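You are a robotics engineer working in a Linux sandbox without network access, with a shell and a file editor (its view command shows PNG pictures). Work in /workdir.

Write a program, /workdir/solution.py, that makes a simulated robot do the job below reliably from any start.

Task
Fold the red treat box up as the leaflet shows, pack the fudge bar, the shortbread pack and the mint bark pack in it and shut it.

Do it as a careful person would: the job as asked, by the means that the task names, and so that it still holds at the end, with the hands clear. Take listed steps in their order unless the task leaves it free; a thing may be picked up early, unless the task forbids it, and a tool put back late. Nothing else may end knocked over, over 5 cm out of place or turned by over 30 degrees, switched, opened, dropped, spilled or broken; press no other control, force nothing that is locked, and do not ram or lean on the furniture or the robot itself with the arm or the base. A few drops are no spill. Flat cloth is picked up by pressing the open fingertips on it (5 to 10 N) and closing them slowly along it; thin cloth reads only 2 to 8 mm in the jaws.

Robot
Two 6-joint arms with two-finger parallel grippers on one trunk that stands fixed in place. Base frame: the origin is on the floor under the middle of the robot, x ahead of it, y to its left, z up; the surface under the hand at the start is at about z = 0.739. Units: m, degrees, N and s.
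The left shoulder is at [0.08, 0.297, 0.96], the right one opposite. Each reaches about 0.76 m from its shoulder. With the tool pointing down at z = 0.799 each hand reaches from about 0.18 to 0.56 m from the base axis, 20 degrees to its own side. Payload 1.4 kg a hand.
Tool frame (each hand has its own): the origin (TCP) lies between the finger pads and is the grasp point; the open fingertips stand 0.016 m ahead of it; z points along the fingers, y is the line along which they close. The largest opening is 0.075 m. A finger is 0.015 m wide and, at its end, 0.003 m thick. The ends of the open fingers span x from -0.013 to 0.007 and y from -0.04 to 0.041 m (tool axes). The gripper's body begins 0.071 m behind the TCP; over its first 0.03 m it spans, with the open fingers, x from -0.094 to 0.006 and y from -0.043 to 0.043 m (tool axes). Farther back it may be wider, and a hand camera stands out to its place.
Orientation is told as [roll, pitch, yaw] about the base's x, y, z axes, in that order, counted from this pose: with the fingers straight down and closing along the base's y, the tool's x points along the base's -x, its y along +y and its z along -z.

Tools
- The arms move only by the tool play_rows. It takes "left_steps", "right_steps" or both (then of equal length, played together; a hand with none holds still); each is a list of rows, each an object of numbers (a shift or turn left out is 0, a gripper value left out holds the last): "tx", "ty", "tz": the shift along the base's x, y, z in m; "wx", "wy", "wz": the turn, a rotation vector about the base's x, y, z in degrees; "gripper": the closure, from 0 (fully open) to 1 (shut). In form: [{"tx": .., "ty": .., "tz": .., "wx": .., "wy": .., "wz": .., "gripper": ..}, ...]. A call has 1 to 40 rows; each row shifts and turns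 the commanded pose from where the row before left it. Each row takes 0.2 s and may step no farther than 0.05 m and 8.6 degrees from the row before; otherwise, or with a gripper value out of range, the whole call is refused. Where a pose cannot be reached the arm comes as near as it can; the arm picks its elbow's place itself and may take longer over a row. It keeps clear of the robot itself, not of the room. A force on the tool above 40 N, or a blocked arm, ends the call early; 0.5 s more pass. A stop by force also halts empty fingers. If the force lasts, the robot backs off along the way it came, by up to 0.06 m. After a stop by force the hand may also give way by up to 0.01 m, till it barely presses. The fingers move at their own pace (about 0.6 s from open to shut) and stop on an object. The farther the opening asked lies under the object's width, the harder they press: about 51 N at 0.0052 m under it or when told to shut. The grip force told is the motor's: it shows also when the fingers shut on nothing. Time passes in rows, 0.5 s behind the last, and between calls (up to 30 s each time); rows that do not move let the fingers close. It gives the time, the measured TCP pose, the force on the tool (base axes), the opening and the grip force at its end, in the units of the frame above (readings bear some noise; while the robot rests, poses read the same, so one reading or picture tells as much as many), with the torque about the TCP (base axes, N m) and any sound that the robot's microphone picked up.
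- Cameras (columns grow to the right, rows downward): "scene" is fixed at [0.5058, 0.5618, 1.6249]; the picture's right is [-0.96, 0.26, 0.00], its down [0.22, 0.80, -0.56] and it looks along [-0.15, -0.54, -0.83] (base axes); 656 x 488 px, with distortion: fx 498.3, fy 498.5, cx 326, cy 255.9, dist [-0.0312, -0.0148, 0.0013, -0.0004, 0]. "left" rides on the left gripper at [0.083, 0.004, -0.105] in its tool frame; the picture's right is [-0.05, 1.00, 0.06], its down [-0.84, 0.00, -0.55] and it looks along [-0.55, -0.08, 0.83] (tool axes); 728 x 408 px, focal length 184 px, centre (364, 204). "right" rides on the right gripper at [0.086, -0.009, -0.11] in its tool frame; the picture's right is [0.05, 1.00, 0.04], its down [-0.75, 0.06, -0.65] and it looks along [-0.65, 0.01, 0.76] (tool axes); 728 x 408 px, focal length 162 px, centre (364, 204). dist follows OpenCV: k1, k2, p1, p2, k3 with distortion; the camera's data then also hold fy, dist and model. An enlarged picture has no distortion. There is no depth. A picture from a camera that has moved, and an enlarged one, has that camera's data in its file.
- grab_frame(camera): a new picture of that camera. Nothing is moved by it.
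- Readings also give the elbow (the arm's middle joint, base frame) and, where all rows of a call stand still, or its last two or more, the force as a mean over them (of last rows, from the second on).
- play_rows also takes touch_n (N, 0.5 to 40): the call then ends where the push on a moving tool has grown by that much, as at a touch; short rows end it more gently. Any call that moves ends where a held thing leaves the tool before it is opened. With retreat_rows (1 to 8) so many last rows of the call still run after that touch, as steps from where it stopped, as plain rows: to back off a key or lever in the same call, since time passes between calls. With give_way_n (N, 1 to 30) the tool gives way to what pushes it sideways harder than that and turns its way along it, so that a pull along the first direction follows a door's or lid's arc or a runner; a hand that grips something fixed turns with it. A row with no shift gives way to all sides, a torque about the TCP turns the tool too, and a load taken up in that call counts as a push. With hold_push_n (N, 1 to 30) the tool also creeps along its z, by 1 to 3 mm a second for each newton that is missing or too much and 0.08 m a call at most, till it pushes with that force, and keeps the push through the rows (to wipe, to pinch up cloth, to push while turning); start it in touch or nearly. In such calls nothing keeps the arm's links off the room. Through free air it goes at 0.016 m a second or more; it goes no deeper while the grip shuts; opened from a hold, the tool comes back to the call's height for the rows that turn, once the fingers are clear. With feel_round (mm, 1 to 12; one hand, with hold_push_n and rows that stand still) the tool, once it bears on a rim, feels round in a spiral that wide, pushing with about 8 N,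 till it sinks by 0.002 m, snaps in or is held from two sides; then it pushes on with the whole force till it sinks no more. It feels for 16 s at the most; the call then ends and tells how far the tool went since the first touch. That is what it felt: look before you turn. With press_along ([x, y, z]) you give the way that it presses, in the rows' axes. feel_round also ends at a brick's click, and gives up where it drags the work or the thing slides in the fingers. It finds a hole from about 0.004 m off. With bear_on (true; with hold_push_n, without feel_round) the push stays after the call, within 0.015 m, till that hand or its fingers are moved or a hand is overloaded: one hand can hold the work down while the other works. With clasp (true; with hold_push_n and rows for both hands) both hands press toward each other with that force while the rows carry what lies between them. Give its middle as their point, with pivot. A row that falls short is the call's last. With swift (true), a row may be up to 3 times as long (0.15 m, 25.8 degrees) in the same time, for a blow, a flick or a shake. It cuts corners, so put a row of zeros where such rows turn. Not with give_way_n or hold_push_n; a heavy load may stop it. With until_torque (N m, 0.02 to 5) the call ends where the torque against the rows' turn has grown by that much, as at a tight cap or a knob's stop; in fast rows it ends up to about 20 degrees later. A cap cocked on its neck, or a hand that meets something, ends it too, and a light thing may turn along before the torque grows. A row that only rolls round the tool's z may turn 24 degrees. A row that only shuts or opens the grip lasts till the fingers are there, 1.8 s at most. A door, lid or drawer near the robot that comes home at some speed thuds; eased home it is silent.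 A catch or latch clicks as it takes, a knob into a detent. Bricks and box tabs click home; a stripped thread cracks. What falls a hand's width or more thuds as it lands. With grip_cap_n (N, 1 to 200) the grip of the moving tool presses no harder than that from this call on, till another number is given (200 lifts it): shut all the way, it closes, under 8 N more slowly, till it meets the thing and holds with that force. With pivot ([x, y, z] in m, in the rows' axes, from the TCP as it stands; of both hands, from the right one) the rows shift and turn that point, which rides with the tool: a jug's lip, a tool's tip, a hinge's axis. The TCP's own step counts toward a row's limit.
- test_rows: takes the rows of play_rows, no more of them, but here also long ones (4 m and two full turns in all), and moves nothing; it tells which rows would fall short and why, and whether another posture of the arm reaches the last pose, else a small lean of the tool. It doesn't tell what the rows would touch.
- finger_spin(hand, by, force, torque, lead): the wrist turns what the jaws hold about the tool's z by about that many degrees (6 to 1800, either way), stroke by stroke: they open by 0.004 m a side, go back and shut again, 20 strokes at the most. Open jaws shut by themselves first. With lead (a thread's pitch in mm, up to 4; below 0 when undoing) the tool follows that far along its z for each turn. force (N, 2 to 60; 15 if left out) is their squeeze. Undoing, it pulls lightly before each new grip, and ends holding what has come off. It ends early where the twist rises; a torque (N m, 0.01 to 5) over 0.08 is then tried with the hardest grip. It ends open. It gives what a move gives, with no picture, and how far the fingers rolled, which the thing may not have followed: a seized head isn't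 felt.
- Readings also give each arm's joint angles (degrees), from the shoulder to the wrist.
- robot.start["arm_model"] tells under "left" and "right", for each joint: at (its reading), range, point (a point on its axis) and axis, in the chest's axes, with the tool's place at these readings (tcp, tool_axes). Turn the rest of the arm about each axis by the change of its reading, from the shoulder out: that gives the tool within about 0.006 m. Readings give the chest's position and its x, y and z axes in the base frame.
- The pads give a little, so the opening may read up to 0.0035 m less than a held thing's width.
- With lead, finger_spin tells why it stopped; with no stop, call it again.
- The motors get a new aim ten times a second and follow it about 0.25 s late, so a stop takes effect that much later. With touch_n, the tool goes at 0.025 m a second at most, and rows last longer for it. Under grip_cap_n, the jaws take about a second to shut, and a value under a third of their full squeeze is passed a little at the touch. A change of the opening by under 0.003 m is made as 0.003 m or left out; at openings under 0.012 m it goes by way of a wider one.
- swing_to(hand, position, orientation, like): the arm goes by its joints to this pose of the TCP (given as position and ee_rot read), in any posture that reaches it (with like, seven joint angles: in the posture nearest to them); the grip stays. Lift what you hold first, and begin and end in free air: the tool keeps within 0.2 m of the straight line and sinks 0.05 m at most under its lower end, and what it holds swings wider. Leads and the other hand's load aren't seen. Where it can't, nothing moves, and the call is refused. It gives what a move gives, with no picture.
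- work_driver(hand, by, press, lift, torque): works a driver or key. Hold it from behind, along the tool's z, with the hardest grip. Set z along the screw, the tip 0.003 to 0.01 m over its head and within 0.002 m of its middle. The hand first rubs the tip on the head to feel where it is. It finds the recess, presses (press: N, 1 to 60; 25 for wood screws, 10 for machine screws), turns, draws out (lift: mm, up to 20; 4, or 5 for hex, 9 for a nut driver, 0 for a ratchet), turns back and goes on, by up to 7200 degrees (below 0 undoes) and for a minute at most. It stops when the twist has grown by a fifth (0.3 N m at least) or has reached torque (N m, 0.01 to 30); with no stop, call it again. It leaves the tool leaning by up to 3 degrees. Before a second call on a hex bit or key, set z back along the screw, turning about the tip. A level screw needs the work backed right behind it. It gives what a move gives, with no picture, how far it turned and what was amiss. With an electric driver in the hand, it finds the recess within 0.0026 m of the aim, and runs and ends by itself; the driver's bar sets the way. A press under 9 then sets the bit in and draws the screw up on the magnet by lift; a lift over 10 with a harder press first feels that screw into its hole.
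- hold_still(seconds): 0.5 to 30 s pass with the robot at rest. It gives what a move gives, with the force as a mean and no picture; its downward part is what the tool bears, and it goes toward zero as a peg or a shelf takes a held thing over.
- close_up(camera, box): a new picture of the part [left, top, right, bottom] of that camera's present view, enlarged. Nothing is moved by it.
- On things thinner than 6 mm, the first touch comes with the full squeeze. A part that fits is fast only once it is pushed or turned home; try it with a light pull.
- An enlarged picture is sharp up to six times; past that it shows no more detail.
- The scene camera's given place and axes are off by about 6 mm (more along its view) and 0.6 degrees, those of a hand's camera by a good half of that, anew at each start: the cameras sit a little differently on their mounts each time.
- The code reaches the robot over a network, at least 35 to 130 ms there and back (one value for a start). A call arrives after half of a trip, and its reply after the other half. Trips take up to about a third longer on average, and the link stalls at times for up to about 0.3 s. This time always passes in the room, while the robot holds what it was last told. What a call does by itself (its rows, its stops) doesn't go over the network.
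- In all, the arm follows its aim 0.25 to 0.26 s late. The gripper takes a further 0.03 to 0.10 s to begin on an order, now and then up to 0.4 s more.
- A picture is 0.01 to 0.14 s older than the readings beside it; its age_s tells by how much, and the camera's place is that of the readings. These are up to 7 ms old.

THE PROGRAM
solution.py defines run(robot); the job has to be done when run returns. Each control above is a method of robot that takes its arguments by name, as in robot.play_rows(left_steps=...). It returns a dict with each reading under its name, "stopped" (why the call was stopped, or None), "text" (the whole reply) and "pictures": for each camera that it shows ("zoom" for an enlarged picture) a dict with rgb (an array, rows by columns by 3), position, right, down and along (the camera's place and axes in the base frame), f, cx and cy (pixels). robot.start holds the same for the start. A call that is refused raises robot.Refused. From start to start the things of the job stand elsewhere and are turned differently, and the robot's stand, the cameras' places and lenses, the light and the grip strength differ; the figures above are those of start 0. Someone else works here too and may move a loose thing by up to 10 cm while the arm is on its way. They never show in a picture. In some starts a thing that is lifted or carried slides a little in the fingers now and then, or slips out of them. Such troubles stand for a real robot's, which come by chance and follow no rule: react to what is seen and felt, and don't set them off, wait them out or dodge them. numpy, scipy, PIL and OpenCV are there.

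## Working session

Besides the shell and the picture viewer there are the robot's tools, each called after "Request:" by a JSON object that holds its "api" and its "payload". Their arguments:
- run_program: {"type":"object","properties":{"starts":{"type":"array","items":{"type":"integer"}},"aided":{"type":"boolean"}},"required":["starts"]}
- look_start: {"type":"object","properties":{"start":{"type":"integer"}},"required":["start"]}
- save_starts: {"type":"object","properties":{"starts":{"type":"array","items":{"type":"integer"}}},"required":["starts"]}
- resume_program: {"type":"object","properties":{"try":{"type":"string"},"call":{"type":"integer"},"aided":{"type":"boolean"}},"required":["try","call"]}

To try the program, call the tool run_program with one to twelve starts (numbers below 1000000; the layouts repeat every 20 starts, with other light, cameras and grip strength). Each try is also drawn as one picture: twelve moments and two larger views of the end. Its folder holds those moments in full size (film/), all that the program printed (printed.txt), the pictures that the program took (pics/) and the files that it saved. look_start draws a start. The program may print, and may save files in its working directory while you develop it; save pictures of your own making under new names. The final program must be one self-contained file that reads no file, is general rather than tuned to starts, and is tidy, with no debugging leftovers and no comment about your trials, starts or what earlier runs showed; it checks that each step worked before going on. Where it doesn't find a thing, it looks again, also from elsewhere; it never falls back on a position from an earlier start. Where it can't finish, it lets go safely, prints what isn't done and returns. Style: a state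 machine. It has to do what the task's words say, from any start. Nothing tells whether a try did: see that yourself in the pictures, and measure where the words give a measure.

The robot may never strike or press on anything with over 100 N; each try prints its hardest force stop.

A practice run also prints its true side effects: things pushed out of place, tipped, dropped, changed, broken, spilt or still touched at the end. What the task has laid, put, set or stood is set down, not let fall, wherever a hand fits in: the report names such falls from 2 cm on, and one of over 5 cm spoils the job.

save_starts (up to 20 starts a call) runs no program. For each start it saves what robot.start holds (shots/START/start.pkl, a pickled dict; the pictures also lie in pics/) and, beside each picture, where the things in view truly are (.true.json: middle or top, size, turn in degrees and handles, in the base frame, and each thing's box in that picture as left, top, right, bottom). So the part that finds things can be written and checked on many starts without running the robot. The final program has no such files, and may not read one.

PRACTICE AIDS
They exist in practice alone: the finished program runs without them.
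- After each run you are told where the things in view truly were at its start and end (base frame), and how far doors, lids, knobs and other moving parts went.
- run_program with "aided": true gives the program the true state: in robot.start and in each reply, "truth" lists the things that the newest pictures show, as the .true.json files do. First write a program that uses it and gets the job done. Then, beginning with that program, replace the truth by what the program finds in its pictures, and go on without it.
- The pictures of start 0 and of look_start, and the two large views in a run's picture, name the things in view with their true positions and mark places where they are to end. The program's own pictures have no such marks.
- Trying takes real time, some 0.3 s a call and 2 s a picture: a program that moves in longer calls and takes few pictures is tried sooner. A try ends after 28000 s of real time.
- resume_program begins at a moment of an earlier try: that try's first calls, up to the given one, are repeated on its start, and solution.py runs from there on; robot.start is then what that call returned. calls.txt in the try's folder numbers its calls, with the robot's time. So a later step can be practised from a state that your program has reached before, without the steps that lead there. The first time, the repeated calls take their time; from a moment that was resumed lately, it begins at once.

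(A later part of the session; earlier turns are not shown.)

Request:
{"api": "run_program", "payload": {"starts": [88,108,128,79,99,89,103,75,61,66], "aided": true}}

```text
start 88: the program ran to its end; ended at 1473 s after 853 calls; force stops 0; side effects: none; picture: runs/105_start88/film.png
truly, at the start (base frame, m): red treat box middle [0.336, 0.338, 0.749], turned 1.0 degrees; fudge bar middle [0.088, 0.683, 0.758], turned -60.0 degrees; red treat box inside top [0.336, 0.34, 0.751], turned 1.0 degrees; shortbread pack middle [0.704, -0.086, 0.758], turned 37.0 degrees; mint bark pack middle [0.372, 0.757, 0.758], turned 93.0 degrees; red treat box left lid wing middle [0.233, 0.568, 0.749], turned to 0.0 degrees (shut 90.0, open 0.0); red treat box inner wall middle [0.338, 0.167, 0.749], turned to 0.0 degrees (shut 90.0, open 0.0); red treat box lid flap middle [0.333, 0.672, 0.749], turned to 0.0 degrees (shut 90.0, open 0.0); red treat box lid middle [0.334, 0.566, 0.749], turned to 0.0 degrees (shut 90.0, open 0.0); red treat box wall top middle [0.337, 0.194, 0.749], turned to -0.0 degrees (shut 90.0, open 0.0); red treat box left back ear middle [0.224, 0.453, 0.749], turned to 0.0 degrees (shut 90.0, open 0.0); red treat box left front ear middle [0.226, 0.22, 0.749], turned to -0.0 degrees (shut 90.0, open 0.0); red treat box front wall middle [0.337, 0.222, 0.749], turned to -0.0 degrees (shut 90.0, open 0.0); red treat box back wall middle [0.335, 0.455, 0.749], turned to -0.0 degrees (shut 90.0, open 0.0); red treat box right lid wing middle [0.435, 0.57, 0.749], turned to 0.0 degrees (shut 90.0, open 0.0); red treat box right front ear middle [0.448, 0.222, 0.749], turned to -0.0 degrees (shut 90.0, open 0.0)
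truly, at the end (base frame, m): red treat box middle [0.524, 0.05, 0.749], turned -4.0 degrees
truly, parts that move: red treat box left lid wing turns from 90 (shut) to 0 (open) degrees: 0 at the start, 0 to 164.7 on the way, 89.4 at the end; red treat box inner wall turns from 90 (shut) to 0 (open) degrees: 0 at the start, 0 to 105.8 on the way, 89.9 at the end; red treat box lid flap turns from 90 (shut) to 0 (open) degrees: 0 at the start, 0 to 110.6 on the way, 85.1 at the end; red treat box lid turns from 90 (shut) to 0 (open) degrees: 0 at the start, -1.2 to 94.6 on the way, 94.6 at the end; red treat box wall top turns from 90 (shut) to 0 (open) degrees: -0 at the start, -0 to 97.6 on the way, 89.3 at the end; red treat box left back ear turns from 90 (shut) to 0 (open) degrees: 0 at the start, -49.4 to 172 on the way, 89.4 at the end; red treat box left front ear turns from 90 (shut) to 0 (open) degrees: -0 at the start, -49 to 168.5 on the way, 89.6 at the end; red treat box front wall turns from 90 (shut) to 0 (open) degrees: -0 at the start, -0.1 to 90.6 on the way, 89.4 at the end
Setback in act: a hand fell short of its path.
Setback in act: a hand fell short of its path.
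The box is folded, packed and shut.

start 108: the program ran to its end; ended at 1436 s after 810 calls; force stops 0; side effects: none; picture: runs/105_start108/film.png
truly, at the start (base frame, m): red treat box middle [0.336, 0.338, 0.749], turned 1.0 degrees; fudge bar middle [0.088, 0.683, 0.758], turned -60.0 degrees; red treat box inside top [0.336, 0.34, 0.751], turned 1.0 degrees; shortbread pack middle [0.704, -0.086, 0.758], turned 37.0 degrees; mint bark pack middle [0.372, 0.757, 0.758], turned 93.0 degrees; red treat box back wall middle [0.335, 0.455, 0.749], turned to -0.0 degrees (shut 90.0, open 0.0); red treat box left back ear middle [0.224, 0.453, 0.749], turned to 0.0 degrees (shut 90.0, open 0.0); red treat box right back ear middle [0.446, 0.455, 0.749], turned to 0.0 degrees (shut 90.0, open 0.0); red treat box left side middle [0.225, 0.337, 0.749], turned to 0.0 degrees (shut 90.0, open 0.0); red treat box lid middle [0.334, 0.566, 0.749], turned to 0.0 degrees (shut 90.0, open 0.0); red treat box right side middle [0.447, 0.34, 0.749], turned to 0.0 degrees (shut 90.0, open 0.0); red treat box inner wall middle [0.338, 0.167, 0.749], turned to 0.0 degrees (shut 90.0, open 0.0); red treat box left lid wing middle [0.233, 0.568, 0.749], turned to 0.0 degrees (shut 90.0, open 0.0); red treat box right lid wing middle [0.435, 0.57, 0.749], turned to 0.0 degrees (shut 90.0, open 0.0); red treat box wall top middle [0.337, 0.194, 0.749], turned to -0.0 degrees (shut 90.0, open 0.0); red treat box front wall middle [0.337, 0.222, 0.749], turned to -0.0 degrees (shut 90.0, open 0.0)
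truly, at the end (base frame, m): red treat box middle [0.528, 0.046, 0.749], turned -1.0 degrees; red treat box inside top [0.528, 0.048, 0.751], turned -1.0 degrees
truly, parts that move: red treat box back wall turns from 90 (shut) to 0 (open) degrees: -0 at the start, -0.4 to 90.5 on the way, 87.6 at the end; red treat box left back ear turns from 90 (shut) to 0 (open) degrees: 0 at the start, -39.1 to 172 on the way, 89.5 at the end; red treat box right back ear turns from 90 (shut) to 0 (open) degrees: 0 at the start, -25.6 to 172 on the way, 89.5 at the end; red treat box left side turns from 90 (shut) to 0 (open) degrees: 0 at the start, 0 to 151.8 on the way, 89.7 at the end; red treat box lid turns from 90 (shut) to 0 (open) degrees: 0 at the start, -1.3 to 94.6 on the way, 94.6 at the end; red treat box right side turns from 90 (shut) to 0 (open) degrees: 0 at the start, 0 to 147.4 on the way, 89.6 at the end; red treat box inner wall turns from 90 (shut) to 0 (open) degrees: 0 at the start, 0 to 107.3 on the way, 90.1 at the end; red treat box left lid wing turns from 90 (shut) to 0 (open) degrees: 0 at the start, 0 to 162.8 on the way, 89 at the end
Setback in act: a hand fell short of its path.
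Setback in act: a hand fell short of its path.
The box is folded, packed and shut.

start 128: the program ran to its end; ended at 1484 s after 785 calls; force stops 1, the hardest at 40 N; side effects: none; picture: runs/105_start128/film.png
truly, at the start (base frame, m): red treat box middle [0.336, 0.338, 0.749], turned 1.0 degrees; fudge bar middle [0.088, 0.683, 0.758], turned -60.0 degrees; red treat box inside top [0.336, 0.34, 0.751], turned 1.0 degrees; shortbread pack middle [0.704, -0.086, 0.758], turned 37.0 degrees; mint bark pack middle [0.372, 0.757, 0.758], turned 93.0 degrees; red treat box back wall middle [0.335, 0.455, 0.749], turned to -0.0 degrees (shut 90.0, open 0.0); red treat box right side middle [0.447, 0.34, 0.749], turned to 0.0 degrees (shut 90.0, open 0.0); red treat box right back ear middle [0.446, 0.455, 0.749], turned to 0.0 degrees (shut 90.0, open 0.0); red treat box left side middle [0.225, 0.337, 0.749], turned to 0.0 degrees (shut 90.0, open 0.0); red treat box left back ear middle [0.224, 0.453, 0.749], turned to 0.0 degrees (shut 90.0, open 0.0); red treat box front wall middle [0.337, 0.222, 0.749], turned to -0.0 degrees (shut 90.0, open 0.0); red treat box wall top middle [0.337, 0.194, 0.749], turned to -0.0 degrees (shut 90.0, open 0.0); red treat box inner wall middle [0.338, 0.167, 0.749], turned to 0.0 degrees (shut 90.0, open 0.0); red treat box right front ear middle [0.448, 0.222, 0.749], turned to -0.0 degrees (shut 90.0, open 0.0); red treat box lid middle [0.334, 0.566, 0.749], turned to 0.0 degrees (shut 90.0, open 0.0); red treat box left front ear middle [0.226, 0.22, 0.749], turned to -0.0 degrees (shut 90.0, open 0.0)
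truly, at the end (base frame, m): red treat box middle [0.544, 0.031, 0.749], turned 0.0 degrees; red treat box inside top [0.544, 0.032, 0.751], turned 0.0 degrees
truly, parts that move: red treat box back wall turns from 90 (shut) to 0 (open) degrees: -0 at the start, -0.4 to 90.5 on the way, 87.6 at the end; red treat box right side turns from 90 (shut) to 0 (open) degrees: 0 at the start, 0 to 152.3 on the way, 89.6 at the end; red treat box right back ear turns from 90 (shut) to 0 (open) degrees: 0 at the start, -41.5 to 172 on the way, 89.6 at the end; red treat box left side turns from 90 (shut) to 0 (open) degrees: 0 at the start, 0 to 160.3 on the way, 89.6 at the end; red treat box left back ear turns from 90 (shut) to 0 (open) degrees: 0 at the start, -75.8 to 172 on the way, 89.4 at the end; red treat box front wall turns from 90 (shut) to 0 (open) degrees: -0 at the start, -0.1 to 90.5 on the way, 89.4 at the end; red treat box wall top turns from 90 (shut) to 0 (open) degrees: -0 at the start, -0 to 97 on the way, 88.9 at the end; red treat box inner wall turns from 90 (shut) to 0 (open) degrees: 0 at the start, 0 to 109.8 on the way, 90.3 at the end
Setback in act: a hand fell short of its path.
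The box is folded, packed and shut.

start 79: the program ran to its end; ended at 1575 s after 910 calls; force stops 0; side effects: none; picture: runs/105_start79/film.png
truly, at the start (base frame, m): red treat box middle [0.467, -0.215, 0.736], turned -15.0 degrees; fudge bar middle [0.341, 0.299, 0.745], turned -21.0 degrees; red treat box inside top [0.467, -0.213, 0.738], turned -15.0 degrees; shortbread pack middle [0.548, 0.251, 0.745], turned -60.0 degrees; mint bark pack middle [0.514, -0.472, 0.745], turned 100.0 degrees; red treat box left front ear middle [0.33, -0.301, 0.736], turned to -0.0 degrees (shut 90.0, open 0.0); red treat box front wall middle [0.437, -0.327, 0.736], turned to -0.0 degrees (shut 90.0, open 0.0); red treat box wall top middle [0.43, -0.354, 0.736], turned to -0.0 degrees (shut 90.0, open 0.0); red treat box left side middle [0.359, -0.187, 0.736], turned to 0.0 degrees (shut 90.0, open 0.0); red treat box inner wall middle [0.423, -0.381, 0.736], turned to 0.0 degrees (shut 90.0, open 0.0); red treat box left lid wing middle [0.427, 0.034, 0.736], turned to 0.0 degrees (shut 90.0, open 0.0); red treat box left back ear middle [0.388, -0.075, 0.736], turned to 0.0 degrees (shut 90.0, open 0.0); red treat box right front ear middle [0.544, -0.357, 0.736], turned to -0.0 degrees (shut 90.0, open 0.0); red treat box right side middle [0.574, -0.243, 0.736], turned to 0.0 degrees (shut 90.0, open 0.0); red treat box lid middle [0.524, 0.005, 0.736], turned to 0.0 degrees (shut 90.0, open 0.0); red treat box back wall middle [0.496, -0.102, 0.736], turned to -0.0 degrees (shut 90.0, open 0.0)
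truly, at the end (base frame, m): red treat box middle [0.381, -0.084, 0.736], turned 0.0 degrees; red treat box inside top [0.381, -0.082, 0.738], turned 0.0 degrees; pan spray can middle [0.338, 0.445, 0.831], turned -124.0 degrees; red treat box wall top middle [0.381, -0.172, 0.785], turned to 88.9 degrees (shut 90.0, open 0.0); red treat box left front ear middle [0.324, -0.172, 0.761], turned to 89.6 degrees (shut 90.0, open 0.0); red treat box front wall middle [0.381, -0.175, 0.761], turned to 89.4 degrees (shut 90.0, open 0.0); spray bottle middle [0.6, 0.427, 0.87], turned -90.0 degrees; red treat box lid flap middle [0.381, -0.164, 0.758], turned to 85.1 degrees (shut 90.0, open 0.0)
truly, parts that move: red treat box left front ear turns from 90 (shut) to 0 (open) degrees: -0 at the start, -39.6 to 165.8 on the way, 89.6 at the end; red treat box front wall turns from 90 (shut) to 0 (open) degrees: -0 at the start, -0.1 to 90.6 on the way, 89.4 at the end; red treat box wall top turns from 90 (shut) to 0 (open) degrees: -0 at the start, -0 to 96.4 on the way, 88.9 at the end; red treat box left side turns from 90 (shut) to 0 (open) degrees: 0 at the start, 0 to 151.7 on the way, 89.6 at the end; red treat box inner wall turns from 90 (shut) to 0 (open) degrees: 0 at the start, 0 to 107.5 on the way, 90.3 at the end; red treat box left lid wing turns from 90 (shut) to 0 (open) degrees: 0 at the start, 0 to 165.3 on the way, 89.6 at the end; red treat box left back ear turns from 90 (shut) to 0 (open) degrees: 0 at the start, -40 to 172 on the way, 89.5 at the end; red treat box right front ear turns from 90 (shut) to 0 (open) degrees: -0 at the start, -32.5 to 156.4 on the way, 89.6 at the end
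Setback in act: the left hand has no free way.
Setback in act: the left hand has no free way.
Setback in act: the left hand has no free way.
Setback in act: the left hand has no free way.
Setback in act: the left hand has no free way.
Setback in act: the left hand has no free way.
Setback in act: the left hand has no free way.
The box is folded, packed and shut.

start 99: the program ran to its end; ended at 1552 s after 863 calls; force stops 0; side effects: none; picture: runs/105_start99/film.png
truly, at the start (base frame, m): red treat box middle [0.467, -0.215, 0.736], turned -15.0 degrees; fudge bar middle [0.341, 0.299, 0.745], turned -21.0 degrees; red treat box inside top [0.467, -0.213, 0.738], turned -15.0 degrees; shortbread pack middle [0.548, 0.251, 0.745], turned -60.0 degrees; mint bark pack middle [0.514, -0.472, 0.745], turned 100.0 degrees; red treat box left lid wing middle [0.427, 0.034, 0.736], turned to 0.0 degrees (shut 90.0, open 0.0); red treat box left back ear middle [0.388, -0.075, 0.736], turned to 0.0 degrees (shut 90.0, open 0.0); red treat box left side middle [0.359, -0.187, 0.736], turned to 0.0 degrees (shut 90.0, open 0.0); red treat box lid middle [0.524, 0.005, 0.736], turned to 0.0 degrees (shut 90.0, open 0.0); red treat box lid flap middle [0.551, 0.108, 0.736], turned to 0.0 degrees (shut 90.0, open 0.0); red treat box left front ear middle [0.33, -0.3, 0.736], turned to -0.0 degrees (shut 90.0, open 0.0); red treat box back wall middle [0.496, -0.102, 0.736], turned to -0.0 degrees (shut 90.0, open 0.0); red treat box front wall middle [0.437, -0.327, 0.736], turned to -0.0 degrees (shut 90.0, open 0.0); red treat box wall top middle [0.43, -0.354, 0.736], turned to -0.0 degrees (shut 90.0, open 0.0); pan spray can middle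 [0.338, 0.445, 0.831], turned -124.0 degrees; red treat box inner wall middle [0.423, -0.381, 0.736], turned to 0.0 degrees (shut 90.0, open 0.0)
truly, at the end (base frame, m): red treat box middle [0.38, -0.082, 0.736], turned -1.0 degrees; pan spray can middle [0.338, 0.445, 0.831], turned -124.0 degrees; spray bottle middle [0.6, 0.427, 0.87], turned -90.0 degrees
truly, parts that move: red treat box left lid wing turns from 90 (shut) to 0 (open) degrees: 0 at the start, 0 to 163.4 on the way, 90.2 at the end; red treat box left back ear turns from 90 (shut) to 0 (open) degrees: 0 at the start, -35.6 to 172 on the way, 89.5 at the end; red treat box left side turns from 90 (shut) to 0 (open) degrees: 0 at the start, 0 to 150.6 on the way, 89.6 at the end; red treat box lid turns from 90 (shut) to 0 (open) degrees: 0 at the start, -2 to 94.6 on the way, 94.6 at the end; red treat box lid flap turns from 90 (shut) to 0 (open) degrees: 0 at the start, 0 to 110.3 on the way, 85.1 at the end; red treat box left front ear turns from 90 (shut) to 0 (open) degrees: -0 at the start, -35.2 to 165.8 on the way, 89.6 at the end; red treat box back wall turns from 90 (shut) to 0 (open) degrees: -0 at the start, -0.1 to 90.5 on the way, 87.6 at the end; red treat box front wall turns from 90 (shut) to 0 (open) degrees: -0 at the start, -0.1 to 90.5 on the way, 89.4 at the end
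Setback in act: the left hand has no free way.
Setback in act: the left hand has no free way.
Setback in act: the left hand has no free way.
Setback in act: the left hand has no free way.
Setback in act: the left hand has no free way.
The box is folded, packed and shut.

start 89: the program ran to its end; ended at 1472 s after 830 calls; force stops 1, the hardest at 42 N; side effects: none; picture: runs/105_start89/film.png
truly, at the start (base frame, m): red treat box middle [0.438, 0.17, 0.735], turned -140.0 degrees; fudge bar middle [0.628, 0.537, 0.743], turned -41.0 degrees; red treat box inside top [0.439, 0.169, 0.737], turned -140.0 degrees; shortbread pack middle [0.409, 0.458, 0.744], turned -118.0 degrees; mint bark pack middle [0.588, -0.238, 0.744], turned -121.0 degrees; red treat box inner wall middle [0.329, 0.302, 0.735], turned to 0.0 degrees (shut 90.0, open 0.0); red treat box wall top middle [0.346, 0.281, 0.735], turned to -0.0 degrees (shut 90.0, open 0.0); red treat box left front ear middle [0.449, 0.331, 0.735], turned to -0.0 degrees (shut 90.0, open 0.0); red treat box front wall middle [0.364, 0.26, 0.735], turned to -0.0 degrees (shut 90.0, open 0.0); red treat box right side middle [0.353, 0.099, 0.735], turned to 0.0 degrees (shut 90.0, open 0.0); red treat box right front ear middle [0.278, 0.189, 0.735], turned to -0.0 degrees (shut 90.0, open 0.0); red treat box right back ear middle [0.427, 0.01, 0.735], turned to 0.0 degrees (shut 90.0, open 0.0); red treat box left side middle [0.524, 0.241, 0.735], turned to 0.0 degrees (shut 90.0, open 0.0); red treat box back wall middle [0.513, 0.081, 0.735], turned to -0.0 degrees (shut 90.0, open 0.0); red treat box right lid wing middle [0.508, -0.072, 0.735], turned to 0.0 degrees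 (shut 90.0, open 0.0); red treat box left back ear middle [0.598, 0.152, 0.735], turned to 0.0 degrees (shut 90.0, open 0.0)
truly, at the end (base frame, m): red treat box middle [0.461, 0.047, 0.735], turned -178.0 degrees; red treat box inside top [0.461, 0.046, 0.737], turned -178.0 degrees
truly, parts that move: red treat box inner wall turns from 90 (shut) to 0 (open) degrees: 0 at the start, -0.1 to 108.3 on the way, 89.9 at the end; red treat box wall top turns from 90 (shut) to 0 (open) degrees: -0 at the start, -0 to 96.7 on the way, 89.3 at the end; red treat box left front ear turns from 90 (shut) to 0 (open) degrees: -0 at the start, -33.5 to 164.7 on the way, 89.6 at the end; red treat box front wall turns from 90 (shut) to 0 (open) degrees: -0 at the start, -0.1 to 90.5 on the way, 89.4 at the end; red treat box right side turns from 90 (shut) to 0 (open) degrees: 0 at the start, 0 to 154.5 on the way, 89.7 at the end; red treat box right front ear turns from 90 (shut) to 0 (open) degrees: -0 at the start, -49.5 to 168.8 on the way, 89.6 at the end; red treat box right back ear turns from 90 (shut) to 0 (open) degrees: 0 at the start, -49.9 to 172 on the way, 89.5 at the end; red treat box left side turns from 90 (shut) to 0 (open) degrees: 0 at the start, 0 to 150.2 on the way, 89.6 at the end
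Setback in act: a hand fell short of its path.
The box is folded, packed and shut.

start 103: the program ran to its end; ended at 1340 s after 740 calls; force stops 0; side effects: none; picture: runs/105_start103/film.png
truly, at the start (base frame, m): red treat box middle [0.46, 0.337, 0.745], turned 158.0 degrees; fudge bar middle [0.641, -0.07, 0.754], turned -170.0 degrees; red treat box inside top [0.459, 0.335, 0.746], turned 158.0 degrees; shortbread pack middle [0.577, 0.656, 0.753], turned 27.0 degrees; mint bark pack middle [0.356, 0.597, 0.753], turned 179.0 degrees; red treat box lid flap middle [0.337, 0.026, 0.745], turned to 0.0 degrees (shut 90.0, open 0.0); red treat box right front ear middle [0.4, 0.487, 0.745], turned to -0.0 degrees (shut 90.0, open 0.0); red treat box right side middle [0.357, 0.378, 0.745], turned to 0.0 degrees (shut 90.0, open 0.0); red treat box right lid wing middle [0.281, 0.16, 0.745], turned to 0.0 degrees (shut 90.0, open 0.0); red treat box lid middle [0.376, 0.125, 0.745], turned to 0.0 degrees (shut 90.0, open 0.0); red treat box front wall middle [0.503, 0.445, 0.745], turned to -0.0 degrees (shut 90.0, open 0.0); red treat box right back ear middle [0.314, 0.27, 0.745], turned to 0.0 degrees (shut 90.0, open 0.0); red treat box wall top middle [0.513, 0.471, 0.745], turned to -0.0 degrees (shut 90.0, open 0.0); red treat box inner wall middle [0.523, 0.496, 0.745], turned to 0.0 degrees (shut 90.0, open 0.0); red treat box left lid wing middle [0.469, 0.085, 0.745], turned to 0.0 degrees (shut 90.0, open 0.0); red treat box back wall middle [0.417, 0.229, 0.745], turned to -0.0 degrees (shut 90.0, open 0.0)
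truly, at the end (base frame, m): red treat box middle [0.424, 0.052, 0.745], turned 175.0 degrees; fudge bar middle [0.42, -0.01, 0.757], turned 174.0 degrees; shortbread pack middle [0.433, 0.042, 0.756], turned -5.0 degrees; mint bark pack middle [0.432, 0.094, 0.756], turned 176.0 degrees
truly, parts that move: red treat box lid flap turns from 90 (shut) to 0 (open) degrees: 0 at the start, 0 to 106.3 on the way, 85.1 at the end; red treat box right front ear turns from 90 (shut) to 0 (open) degrees: -0 at the start, -31.4 to 167.5 on the way, 89.6 at the end; red treat box right side turns from 90 (shut) to 0 (open) degrees: 0 at the start, 0 to 149.4 on the way, 89.6 at the end; red treat box right lid wing turns from 90 (shut) to 0 (open) degrees: 0 at the start, 0 to 162.4 on the way, 89.3 at the end; red treat box lid turns from 90 (shut) to 0 (open) degrees: 0 at the start, -1.2 to 94.6 on the way, 94.6 at the end; red treat box front wall turns from 90 (shut) to 0 (open) degrees: -0 at the start, -0.1 to 90.6 on the way, 89.4 at the end; red treat box right back ear turns from 90 (shut) to 0 (open) degrees: 0 at the start, -31.9 to 172 on the way, 89.5 at the end; red treat box wall top turns from 90 (shut) to 0 (open) degrees: -0 at the start, -0 to 97.3 on the way, 89.1 at the end
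The box is folded, packed and shut.

start 75: the program ran to its end; ended at 1316 s after 756 calls; force stops 0; side effects: none; picture: runs/105_start75/film.png
truly, at the start (base frame, m): red treat box middle [0.356, -0.129, 0.739], turned 15.0 degrees; fudge bar middle [0.393, 0.325, 0.749], turned -75.0 degrees; red treat box inside top [0.356, -0.127, 0.741], turned 15.0 degrees; shortbread pack middle [0.212, -0.542, 0.749], turned 167.0 degrees; mint bark pack middle [0.544, 0.26, 0.749], turned -123.0 degrees; red treat box lid middle [0.297, 0.091, 0.739], turned to 0.0 degrees (shut 90.0, open 0.0); red treat box right lid wing middle [0.394, 0.12, 0.739], turned to 0.0 degrees (shut 90.0, open 0.0); red treat box lid flap middle [0.27, 0.194, 0.739], turned to 0.0 degrees (shut 90.0, open 0.0); red treat box left side middle [0.249, -0.158, 0.739], turned to 0.0 degrees (shut 90.0, open 0.0); red treat box back wall middle [0.326, -0.016, 0.739], turned to -0.0 degrees (shut 90.0, open 0.0); red treat box left lid wing middle [0.199, 0.068, 0.739], turned to 0.0 degrees (shut 90.0, open 0.0); red treat box right back ear middle [0.433, 0.012, 0.739], turned to 0.0 degrees (shut 90.0, open 0.0); red treat box left front ear middle [0.28, -0.271, 0.739], turned to -0.0 degrees (shut 90.0, open 0.0); red treat box front wall middle [0.386, -0.241, 0.739], turned to -0.0 degrees (shut 90.0, open 0.0); red treat box left back ear middle [0.219, -0.046, 0.739], turned to 0.0 degrees (shut 90.0, open 0.0); red treat box wall top middle [0.394, -0.268, 0.739], turned to -0.0 degrees (shut 90.0, open 0.0)
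truly, at the end (base frame, m): red treat box middle [0.39, -0.023, 0.739], turned 1.0 degrees
truly, parts that move: red treat box lid turns from 90 (shut) to 0 (open) degrees: 0 at the start, -1.5 to 94.6 on the way, 94.6 at the end; red treat box right lid wing turns from 90 (shut) to 0 (open) degrees: 0 at the start, 0 to 166.3 on the way, 89.6 at the end; red treat box lid flap turns from 90 (shut) to 0 (open) degrees: 0 at the start, 0 to 108.4 on the way, 85.1 at the end; red treat box left side turns from 90 (shut) to 0 (open) degrees: 0 at the start, 0 to 149.6 on the way, 89.6 at the end; red treat box back wall turns from 90 (shut) to 0 (open) degrees: -0 at the start, -0.5 to 90.5 on the way, 87.6 at the end; red treat box left lid wing turns from 90 (shut) to 0 (open) degrees: 0 at the start, 0 to 160.9 on the way, 90.2 at the end; red treat box right back ear turns from 90 (shut) to 0 (open) degrees: 0 at the start, -74 to 172 on the way, 89.5 at the end; red treat box left front ear turns from 90 (shut) to 0 (open) degrees: -0 at the start, -32.1 to 168.7 on the way, 89.6 at the end
The box is folded, packed and shut.

start 61: the program ran to its end; ended at 1344 s after 758 calls; force stops 0; side effects: none; picture: runs/105_start61/film.png
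truly, at the start (base frame, m): red treat box middle [0.365, 0.037, 0.74], turned -179.0 degrees; fudge bar middle [0.206, 0.441, 0.749], turned -117.0 degrees; red treat box inside top [0.365, 0.035, 0.742], turned -179.0 degrees; shortbread pack middle [0.525, 0.138, 0.748], turned -92.0 degrees; mint bark pack middle [0.586, -0.322, 0.748], turned 9.0 degrees; red treat box inner wall middle [0.362, 0.208, 0.74], turned to 0.0 degrees (shut 90.0, open 0.0); red treat box wall top middle [0.363, 0.181, 0.74], turned to -0.0 degrees (shut 90.0, open 0.0); red treat box front wall middle [0.363, 0.153, 0.74], turned to -0.0 degrees (shut 90.0, open 0.0); red treat box right front ear middle [0.252, 0.153, 0.74], turned to -0.0 degrees (shut 90.0, open 0.0); red treat box left front ear middle [0.474, 0.156, 0.74], turned to -0.0 degrees (shut 90.0, open 0.0); red treat box right back ear middle [0.255, -0.081, 0.74], turned to 0.0 degrees (shut 90.0, open 0.0); red treat box right lid wing middle [0.267, -0.195, 0.74], turned to 0.0 degrees (shut 90.0, open 0.0); red treat box back wall middle [0.366, -0.08, 0.74], turned to -0.0 degrees (shut 90.0, open 0.0); red treat box right side middle [0.253, 0.035, 0.74], turned to 0.0 degrees (shut 90.0, open 0.0); red treat box lid middle [0.368, -0.191, 0.74], turned to 0.0 degrees (shut 90.0, open 0.0); red treat box left side middle [0.476, 0.038, 0.74], turned to 0.0 degrees (shut 90.0, open 0.0)
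truly, at the end (base frame, m): red treat box middle [0.391, 0.017, 0.74], turned -179.0 degrees; fudge bar middle [0.393, -0.04, 0.752], turned -179.0 degrees; red treat box inside top [0.391, 0.015, 0.742], turned -179.0 degrees; shortbread pack middle [0.392, 0.008, 0.751], turned -179.0 degrees; mint bark pack middle [0.393, 0.059, 0.751], turned 1.0 degrees
truly, parts that move: red treat box inner wall turns from 90 (shut) to 0 (open) degrees: 0 at the start, 0 to 108.1 on the way, 90.3 at the end; red treat box wall top turns from 90 (shut) to 0 (open) degrees: -0 at the start, -0 to 96.8 on the way, 88.8 at the end; red treat box front wall turns from 90 (shut) to 0 (open) degrees: -0 at the start, -0.1 to 90.5 on the way, 89.4 at the end; red treat box right front ear turns from 90 (shut) to 0 (open) degrees: -0 at the start, -44.4 to 166.4 on the way, 89.6 at the end; red treat box left front ear turns from 90 (shut) to 0 (open) degrees: -0 at the start, -31.3 to 162.8 on the way, 89.6 at the end; red treat box right back ear turns from 90 (shut) to 0 (open) degrees: 0 at the start, -44.8 to 172 on the way, 89.6 at the end; red treat box right lid wing turns from 90 (shut) to 0 (open) degrees: 0 at the start, 0 to 163.3 on the way, 89.8 at the end; red treat box back wall turns from 90 (shut) to 0 (open) degrees: -0 at the start, -0.3 to 90.5 on the way, 87.6 at the end
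Setback in act: the mint bark pack is not in the jaws.
The box is folded, packed and shut.

start 66: the program ran to its end; ended at 1394 s after 801 calls; force stops 0; side effects: none; picture: runs/105_start66/film.png
truly, at the start (base frame, m): red treat box middle [0.436, 0.048, 0.738], turned -172.0 degrees; fudge bar middle [0.561, 0.334, 0.746], turned 70.0 degrees; red treat box inside top [0.437, 0.046, 0.739], turned -172.0 degrees; shortbread pack middle [0.259, 0.422, 0.747], turned 155.0 degrees; mint bark pack middle [0.66, -0.362, 0.747], turned 22.0 degrees; red treat box right back ear middle [0.342, -0.082, 0.738], turned to 0.0 degrees (shut 90.0, open 0.0); red treat box right side middle [0.326, 0.033, 0.738], turned to 0.0 degrees (shut 90.0, open 0.0); red treat box right front ear middle [0.31, 0.149, 0.738], turned to -0.0 degrees (shut 90.0, open 0.0); red treat box inner wall middle [0.413, 0.218, 0.738], turned to 0.0 degrees (shut 90.0, open 0.0); red treat box wall top middle [0.417, 0.191, 0.738], turned to -0.0 degrees (shut 90.0, open 0.0); red treat box front wall middle [0.421, 0.163, 0.738], turned to -0.0 degrees (shut 90.0, open 0.0); red treat box right lid wing middle [0.367, -0.194, 0.738], turned to 0.0 degrees (shut 90.0, open 0.0); red treat box back wall middle [0.452, -0.067, 0.738], turned to -0.0 degrees (shut 90.0, open 0.0); red treat box left front ear middle [0.53, 0.179, 0.738], turned to -0.0 degrees (shut 90.0, open 0.0); red treat box lid middle [0.467, -0.177, 0.738], turned to 0.0 degrees (shut 90.0, open 0.0); red treat box left side middle [0.546, 0.063, 0.738], turned to 0.0 degrees (shut 90.0, open 0.0)
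truly, at the end (base frame, m): red treat box middle [0.37, 0.05, 0.738], turned 176.0 degrees; powdered sugar canister middle [0.571, 0.58, 0.837], turned 78.0 degrees
truly, parts that move: red treat box right back ear turns from 90 (shut) to 0 (open) degrees: 0 at the start, -31.6 to 172 on the way, 90 at the end; red treat box right side turns from 90 (shut) to 0 (open) degrees: 0 at the start, 0 to 149.4 on the way, 89.6 at the end; red treat box right front ear turns from 90 (shut) to 0 (open) degrees: -0 at the start, -31.2 to 166.1 on the way, 89.6 at the end; red treat box inner wall turns from 90 (shut) to 0 (open) degrees: 0 at the start, 0 to 122.4 on the way, 91.6 at the end; red treat box wall top turns from 90 (shut) to 0 (open) degrees: -0 at the start, -0 to 89.9 on the way, 87.6 at the end; red treat box front wall turns from 90 (shut) to 0 (open) degrees: -0 at the start, -0.1 to 90.6 on the way, 89.4 at the end; red treat box right lid wing turns from 90 (shut) to 0 (open) degrees: 0 at the start, 0 to 160.3 on the way, 88.3 at the end; red treat box back wall turns from 90 (shut) to 0 (open) degrees: -0 at the start, -0.6 to 90.5 on the way, 87.6 at the end
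The box is folded, packed and shut.
```

```bash
cd /workdir; grep -n -B4 -E "PRINT Setback" runs/105_start{79,99,88,108}/out.txt | cut -c1-220 | head -150
```

```text
runs/105_start79/out.txt-356-MARK 616 Stand:_
runs/105_start79/out.txt-357-ACT 616 t1107 Stand:_ L(0 310 65)z(0 0 -100)x(-100 0 0)-0 R(0 -52 2)z(0 21 -98)x(-100 0 0)-9
runs/105_start79/out.txt-358-look 622 sr 0.94 (368 -42 -1) 0s
runs/105_start79/out.txt-359-do 623 R(-4 -53 1) e(-4 -1 -1) F(1 0 21) back=15
runs/105_start79/out.txt:360:PRINT Setback in act: the left hand has no free way.
--
runs/105_start79/out.txt-362-look 637 sl 0.95 (370 -50 -1) back~14/16 lid~0/-2 flap~63/59* be-~95/90 1s
runs/105_start79/out.txt-363-ACT 637 t1145 Stand:_ L(0 310 65)z(0 0 -100)x(-100 0 0)-3 R(40 -52 2)z(10 18 -98)x(-99 1 -10)-11
runs/105_start79/out.txt-364-look 643 sr 0.91 (369 -50 -1) 0s
runs/105_start79/out.txt-365-do 644 R(33 -51 0) e(-7 1 -2) F(1 -1 21) B(375 -49 -1)
runs/105_start79/out.txt:366:PRINT Setback in act: the left hand has no free way.
--
runs/105_start79/out.txt-369-look 662 sl 0.94 (371 -57 0) back~12/15 lid~3/-2 1s
runs/105_start79/out.txt-370-ACT 662 t1184 Stand:_ L(0 310 65)z(0 0 -100)x(-100 0 0)-5 R(40 -52 2)z(0 41 -91)x(0 -91 -41)-11
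runs/105_start79/out.txt-371-look 668 sr 0.93 (370 -56 0) 0s
runs/105_start79/out.txt-372-do 669 R(36 -54 2) e(-4 -2 0) F(-1 -2 23) B(375 -55 0)
runs/105_start79/out.txt:373:PRINT Setback in act: the left hand has no free way.
--
runs/105_start79/out.txt-377-RE 4s
runs/105_start79/out.txt-378-ACT 683 t1219 Stand:_ L(0 310 65)z(0 0 -100)x(-100 0 0)-8 R(0 -52 2)z(0 21 -98)x(-100 0 0)-13
runs/105_start79/out.txt-379-look 689 sr 0.94 (370 -56 0) 0s
runs/105_start79/out.txt-380-do 690 R(-5 -52 0) e(-5 0 -2) F(0 -2 21)
runs/105_start79/out.txt:381:PRINT Setback in act: the left hand has no free way.
--
runs/105_start79/out.txt-383-look 704 sl 0.96 (372 -64 0) back~12/15 lid~1/-2 1s
runs/105_start79/out.txt-384-ACT 704 t1256 Stand:_ L(0 310 65)z(0 0 -100)x(-100 0 0)-10 R(40 -52 2)z(10 18 -98)x(-99 1 -10)-14
runs/105_start79/out.txt-385-look 710 sr 0.91 (372 -63 0) 0s
runs/105_start79/out.txt-386-do 711 R(34 -51 0) e(-6 1 -2) F(-2 -1 22) B(377 -62 0)
runs/105_start79/out.txt:387:PRINT Setback in act: the left hand has no free way.
runs/105_start79/out.txt-388-look 721 sl 0.92 (373 -68 0) back~9/15? lid~6/-2? 0s
runs/105_start79/out.txt-389-ACT 721 t1282 Stand:_ L(0 310 65)z(0 0 -100)x(-100 0 0)-13 R(40 -52 2)z(0 41 -91)x(0 -91 -41)-15
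runs/105_start79/out.txt-390-look 727 sr 0.95 (373 -67 0) back~10/15 0s
runs/105_start79/out.txt-391-do 728 R(35 -54 2) e(-5 -2 0) F(2 -1 23) B(378 -67 0)
runs/105_start79/out.txt:392:PRINT Setback in act: the left hand has no free way.
runs/105_start79/out.txt-393-look 738 sl 0.93 (373 -68 0) back~9/15? lid~6/-2? 0s
runs/105_start79/out.txt-394-ACT 738 t1309 Stand:_ L(0 310 65)z(0 0 -100)x(-100 0 0)-15 R(0 -52 2)z(0 21 -98)x(-100 0 0)-16
runs/105_start79/out.txt-395-look 744 sr 0.93 (373 -68 0) back~10/15 0s
runs/105_start79/out.txt-396-do 745 R(-6 -52 0) e(-6 0 -2) F(1 -1 21)
runs/105_start79/out.txt:397:PRINT Setback in act: the left hand has no free way.
--
runs/105_start99/out.txt-379-MARK 645 Stand:_
runs/105_start99/out.txt-380-ACT 645 t1176 Stand:_ L(0 310 65)z(0 0 -100)x(-100 0 0)-4 R(40 -52 2)z(10 18 -98)x(-99 1 -10)-9
runs/105_start99/out.txt-381-look 651 sr 0.90 (373 -46 -2) 0s
runs/105_start99/out.txt-382-do 652 R(32 -51 1) e(-8 1 -1) F(2 0 22) back=16
runs/105_start99/out.txt:383:PRINT Setback in act: the left hand has no free way.
runs/105_start99/out.txt-384-look 662 sl 0.95 (375 -50 -2) back~14/16? lid~-0/-1? 1s
runs/105_start99/out.txt-385-ACT 662 t1206 Stand:_ L(0 310 65)z(0 0 -100)x(-100 0 0)-7 R(0 -52 2)z(0 21 -98)x(-100 0 0)-10
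runs/105_start99/out.txt-386-look 668 sr 0.92 (374 -50 -2) 0s
runs/105_start99/out.txt-387-do 669 R(-6 -53 1) e(-6 -1 -1) F(-1 0 22) B(377 -49 -2)
runs/105_start99/out.txt:388:PRINT Setback in act: the left hand has no free way.
--
runs/105_start99/out.txt-391-RE 3s
runs/105_start99/out.txt-392-ACT 679 t1233 Stand:_ L(0 310 65)z(0 0 -100)x(-100 0 0)-10 R(40 -52 2)z(0 41 -91)x(0 -91 -41)-12
runs/105_start99/out.txt-393-look 685 sr 0.93 (375 -58 -2) be-~96/90 0s
runs/105_start99/out.txt-394-do 686 R(36 -53 2) e(-4 -1 0) F(1 0 23) B(378 -56 -2)
runs/105_start99/out.txt:395:PRINT Setback in act: the left hand has no free way.
runs/105_start99/out.txt-396-look 696 sl 0.97 (376 -58 -2) back~10/16? lid~5/-2? 1s
runs/105_start99/out.txt-397-ACT 696 t1270 Stand:_ L(0 310 65)z(0 0 -100)x(-100 0 0)-12 R(40 -52 2)z(10 18 -98)x(-99 1 -10)-13
runs/105_start99/out.txt-398-look 702 sr 0.89 (375 -58 -2) 0s
runs/105_start99/out.txt-399-do 703 R(34 -51 0) e(-6 1 -2) F(4 3 22)
runs/105_start99/out.txt:400:PRINT Setback in act: the left hand has no free way.
runs/105_start99/out.txt-401-look 713 sl 0.96 (376 -62 -2) back~10/16? lid~5/-2? 1s
runs/105_start99/out.txt-402-ACT 713 t1297 Stand:_ L(0 310 65)z(0 0 -100)x(-100 0 0)-15 R(0 -52 2)z(0 21 -98)x(-100 0 0)-13
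runs/105_start99/out.txt-403-look 719 sr 0.91 (376 -62 -2) 0s
runs/105_start99/out.txt-404-do 720 R(-5 -52 1) e(-5 0 -1) F(0 -1 21) B(379 -60 -2)
runs/105_start99/out.txt:405:PRINT Setback in act: the left hand has no free way.
--
runs/105_start88/out.txt-372-do 645 L(-354 585 2) e(0 1 -1) F(1 -9 2) o66/0 back=37
runs/105_start88/out.txt-373-do 646 L(-354 586 2) e(0 2 -1) F(1 -9 2) o38/5
runs/105_start88/out.txt-374-NOTE ['stopped in row 8 (left hand): the held thing left the tool; the commanded pose is now the measured one']
runs/105_start88/out.txt-375-do 648 L(-353 584 76) e(0 0 0) F(0 1 0) o17/0
runs/105_start88/out.txt:376:PRINT Setback in act: a hand fell short of its path.
--
runs/105_start88/out.txt-414-do 731 L(44 663 5) e(1 1 0) F(-7 -8 3) o65/0
runs/105_start88/out.txt-415-do 732 L(44 663 5) e(1 1 0) F(-5 -5 2) o38/6
runs/105_start88/out.txt-416-NOTE ['stopped in row 8 (left hand): the held thing left the tool; the commanded pose is now the measured one']
runs/105_start88/out.txt-417-do 734 L(41 660 75) e(0 0 0) F(-1 0 0) o18/0
runs/105_start88/out.txt:418:PRINT Setback in act: a hand fell short of its path.
--
runs/105_start108/out.txt-368-do 632 L(-373 591 3) e(-1 -1 0) F(0 -1 3) o63/0 back=37
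runs/105_start108/out.txt-369-do 633 L(-372 590 1) e(0 -2 -2) F(0 -1 3) o38/8
runs/105_start108/out.txt-370-do 634 L(-370 589 72) e(2 -2 -6) F(0 -1 -4) o38/7
runs/105_start108/out.txt-371-NOTE ['heard: thud', 'stopped in row 13 (left hand): the held thing left the tool; the commanded pose is now the measured one']
runs/105_start108/out.txt:372:PRINT Setback in act: a hand fell short of its path.
--
runs/105_start108/out.txt-390-do 679 R(310 -116 5) e(-1 1 0) F(-10 -2 0) o64/0
runs/105_start108/out.txt-391-do 680 R(310 -116 7) e(-1 0 2) F(-6 -3 0) o40/4
runs/105_start108/out.txt-392-do 681 R(308 -117 74) e(-2 0 -6) F(-4 0 -4) o40/3
runs/105_start108/out.txt-393-NOTE ['stopped in row 8 (right hand): the held thing left the tool; the commanded pose is now the measured one']
runs/105_start108/out.txt:394:PRINT Setback in act: a hand fell short of its path.
```

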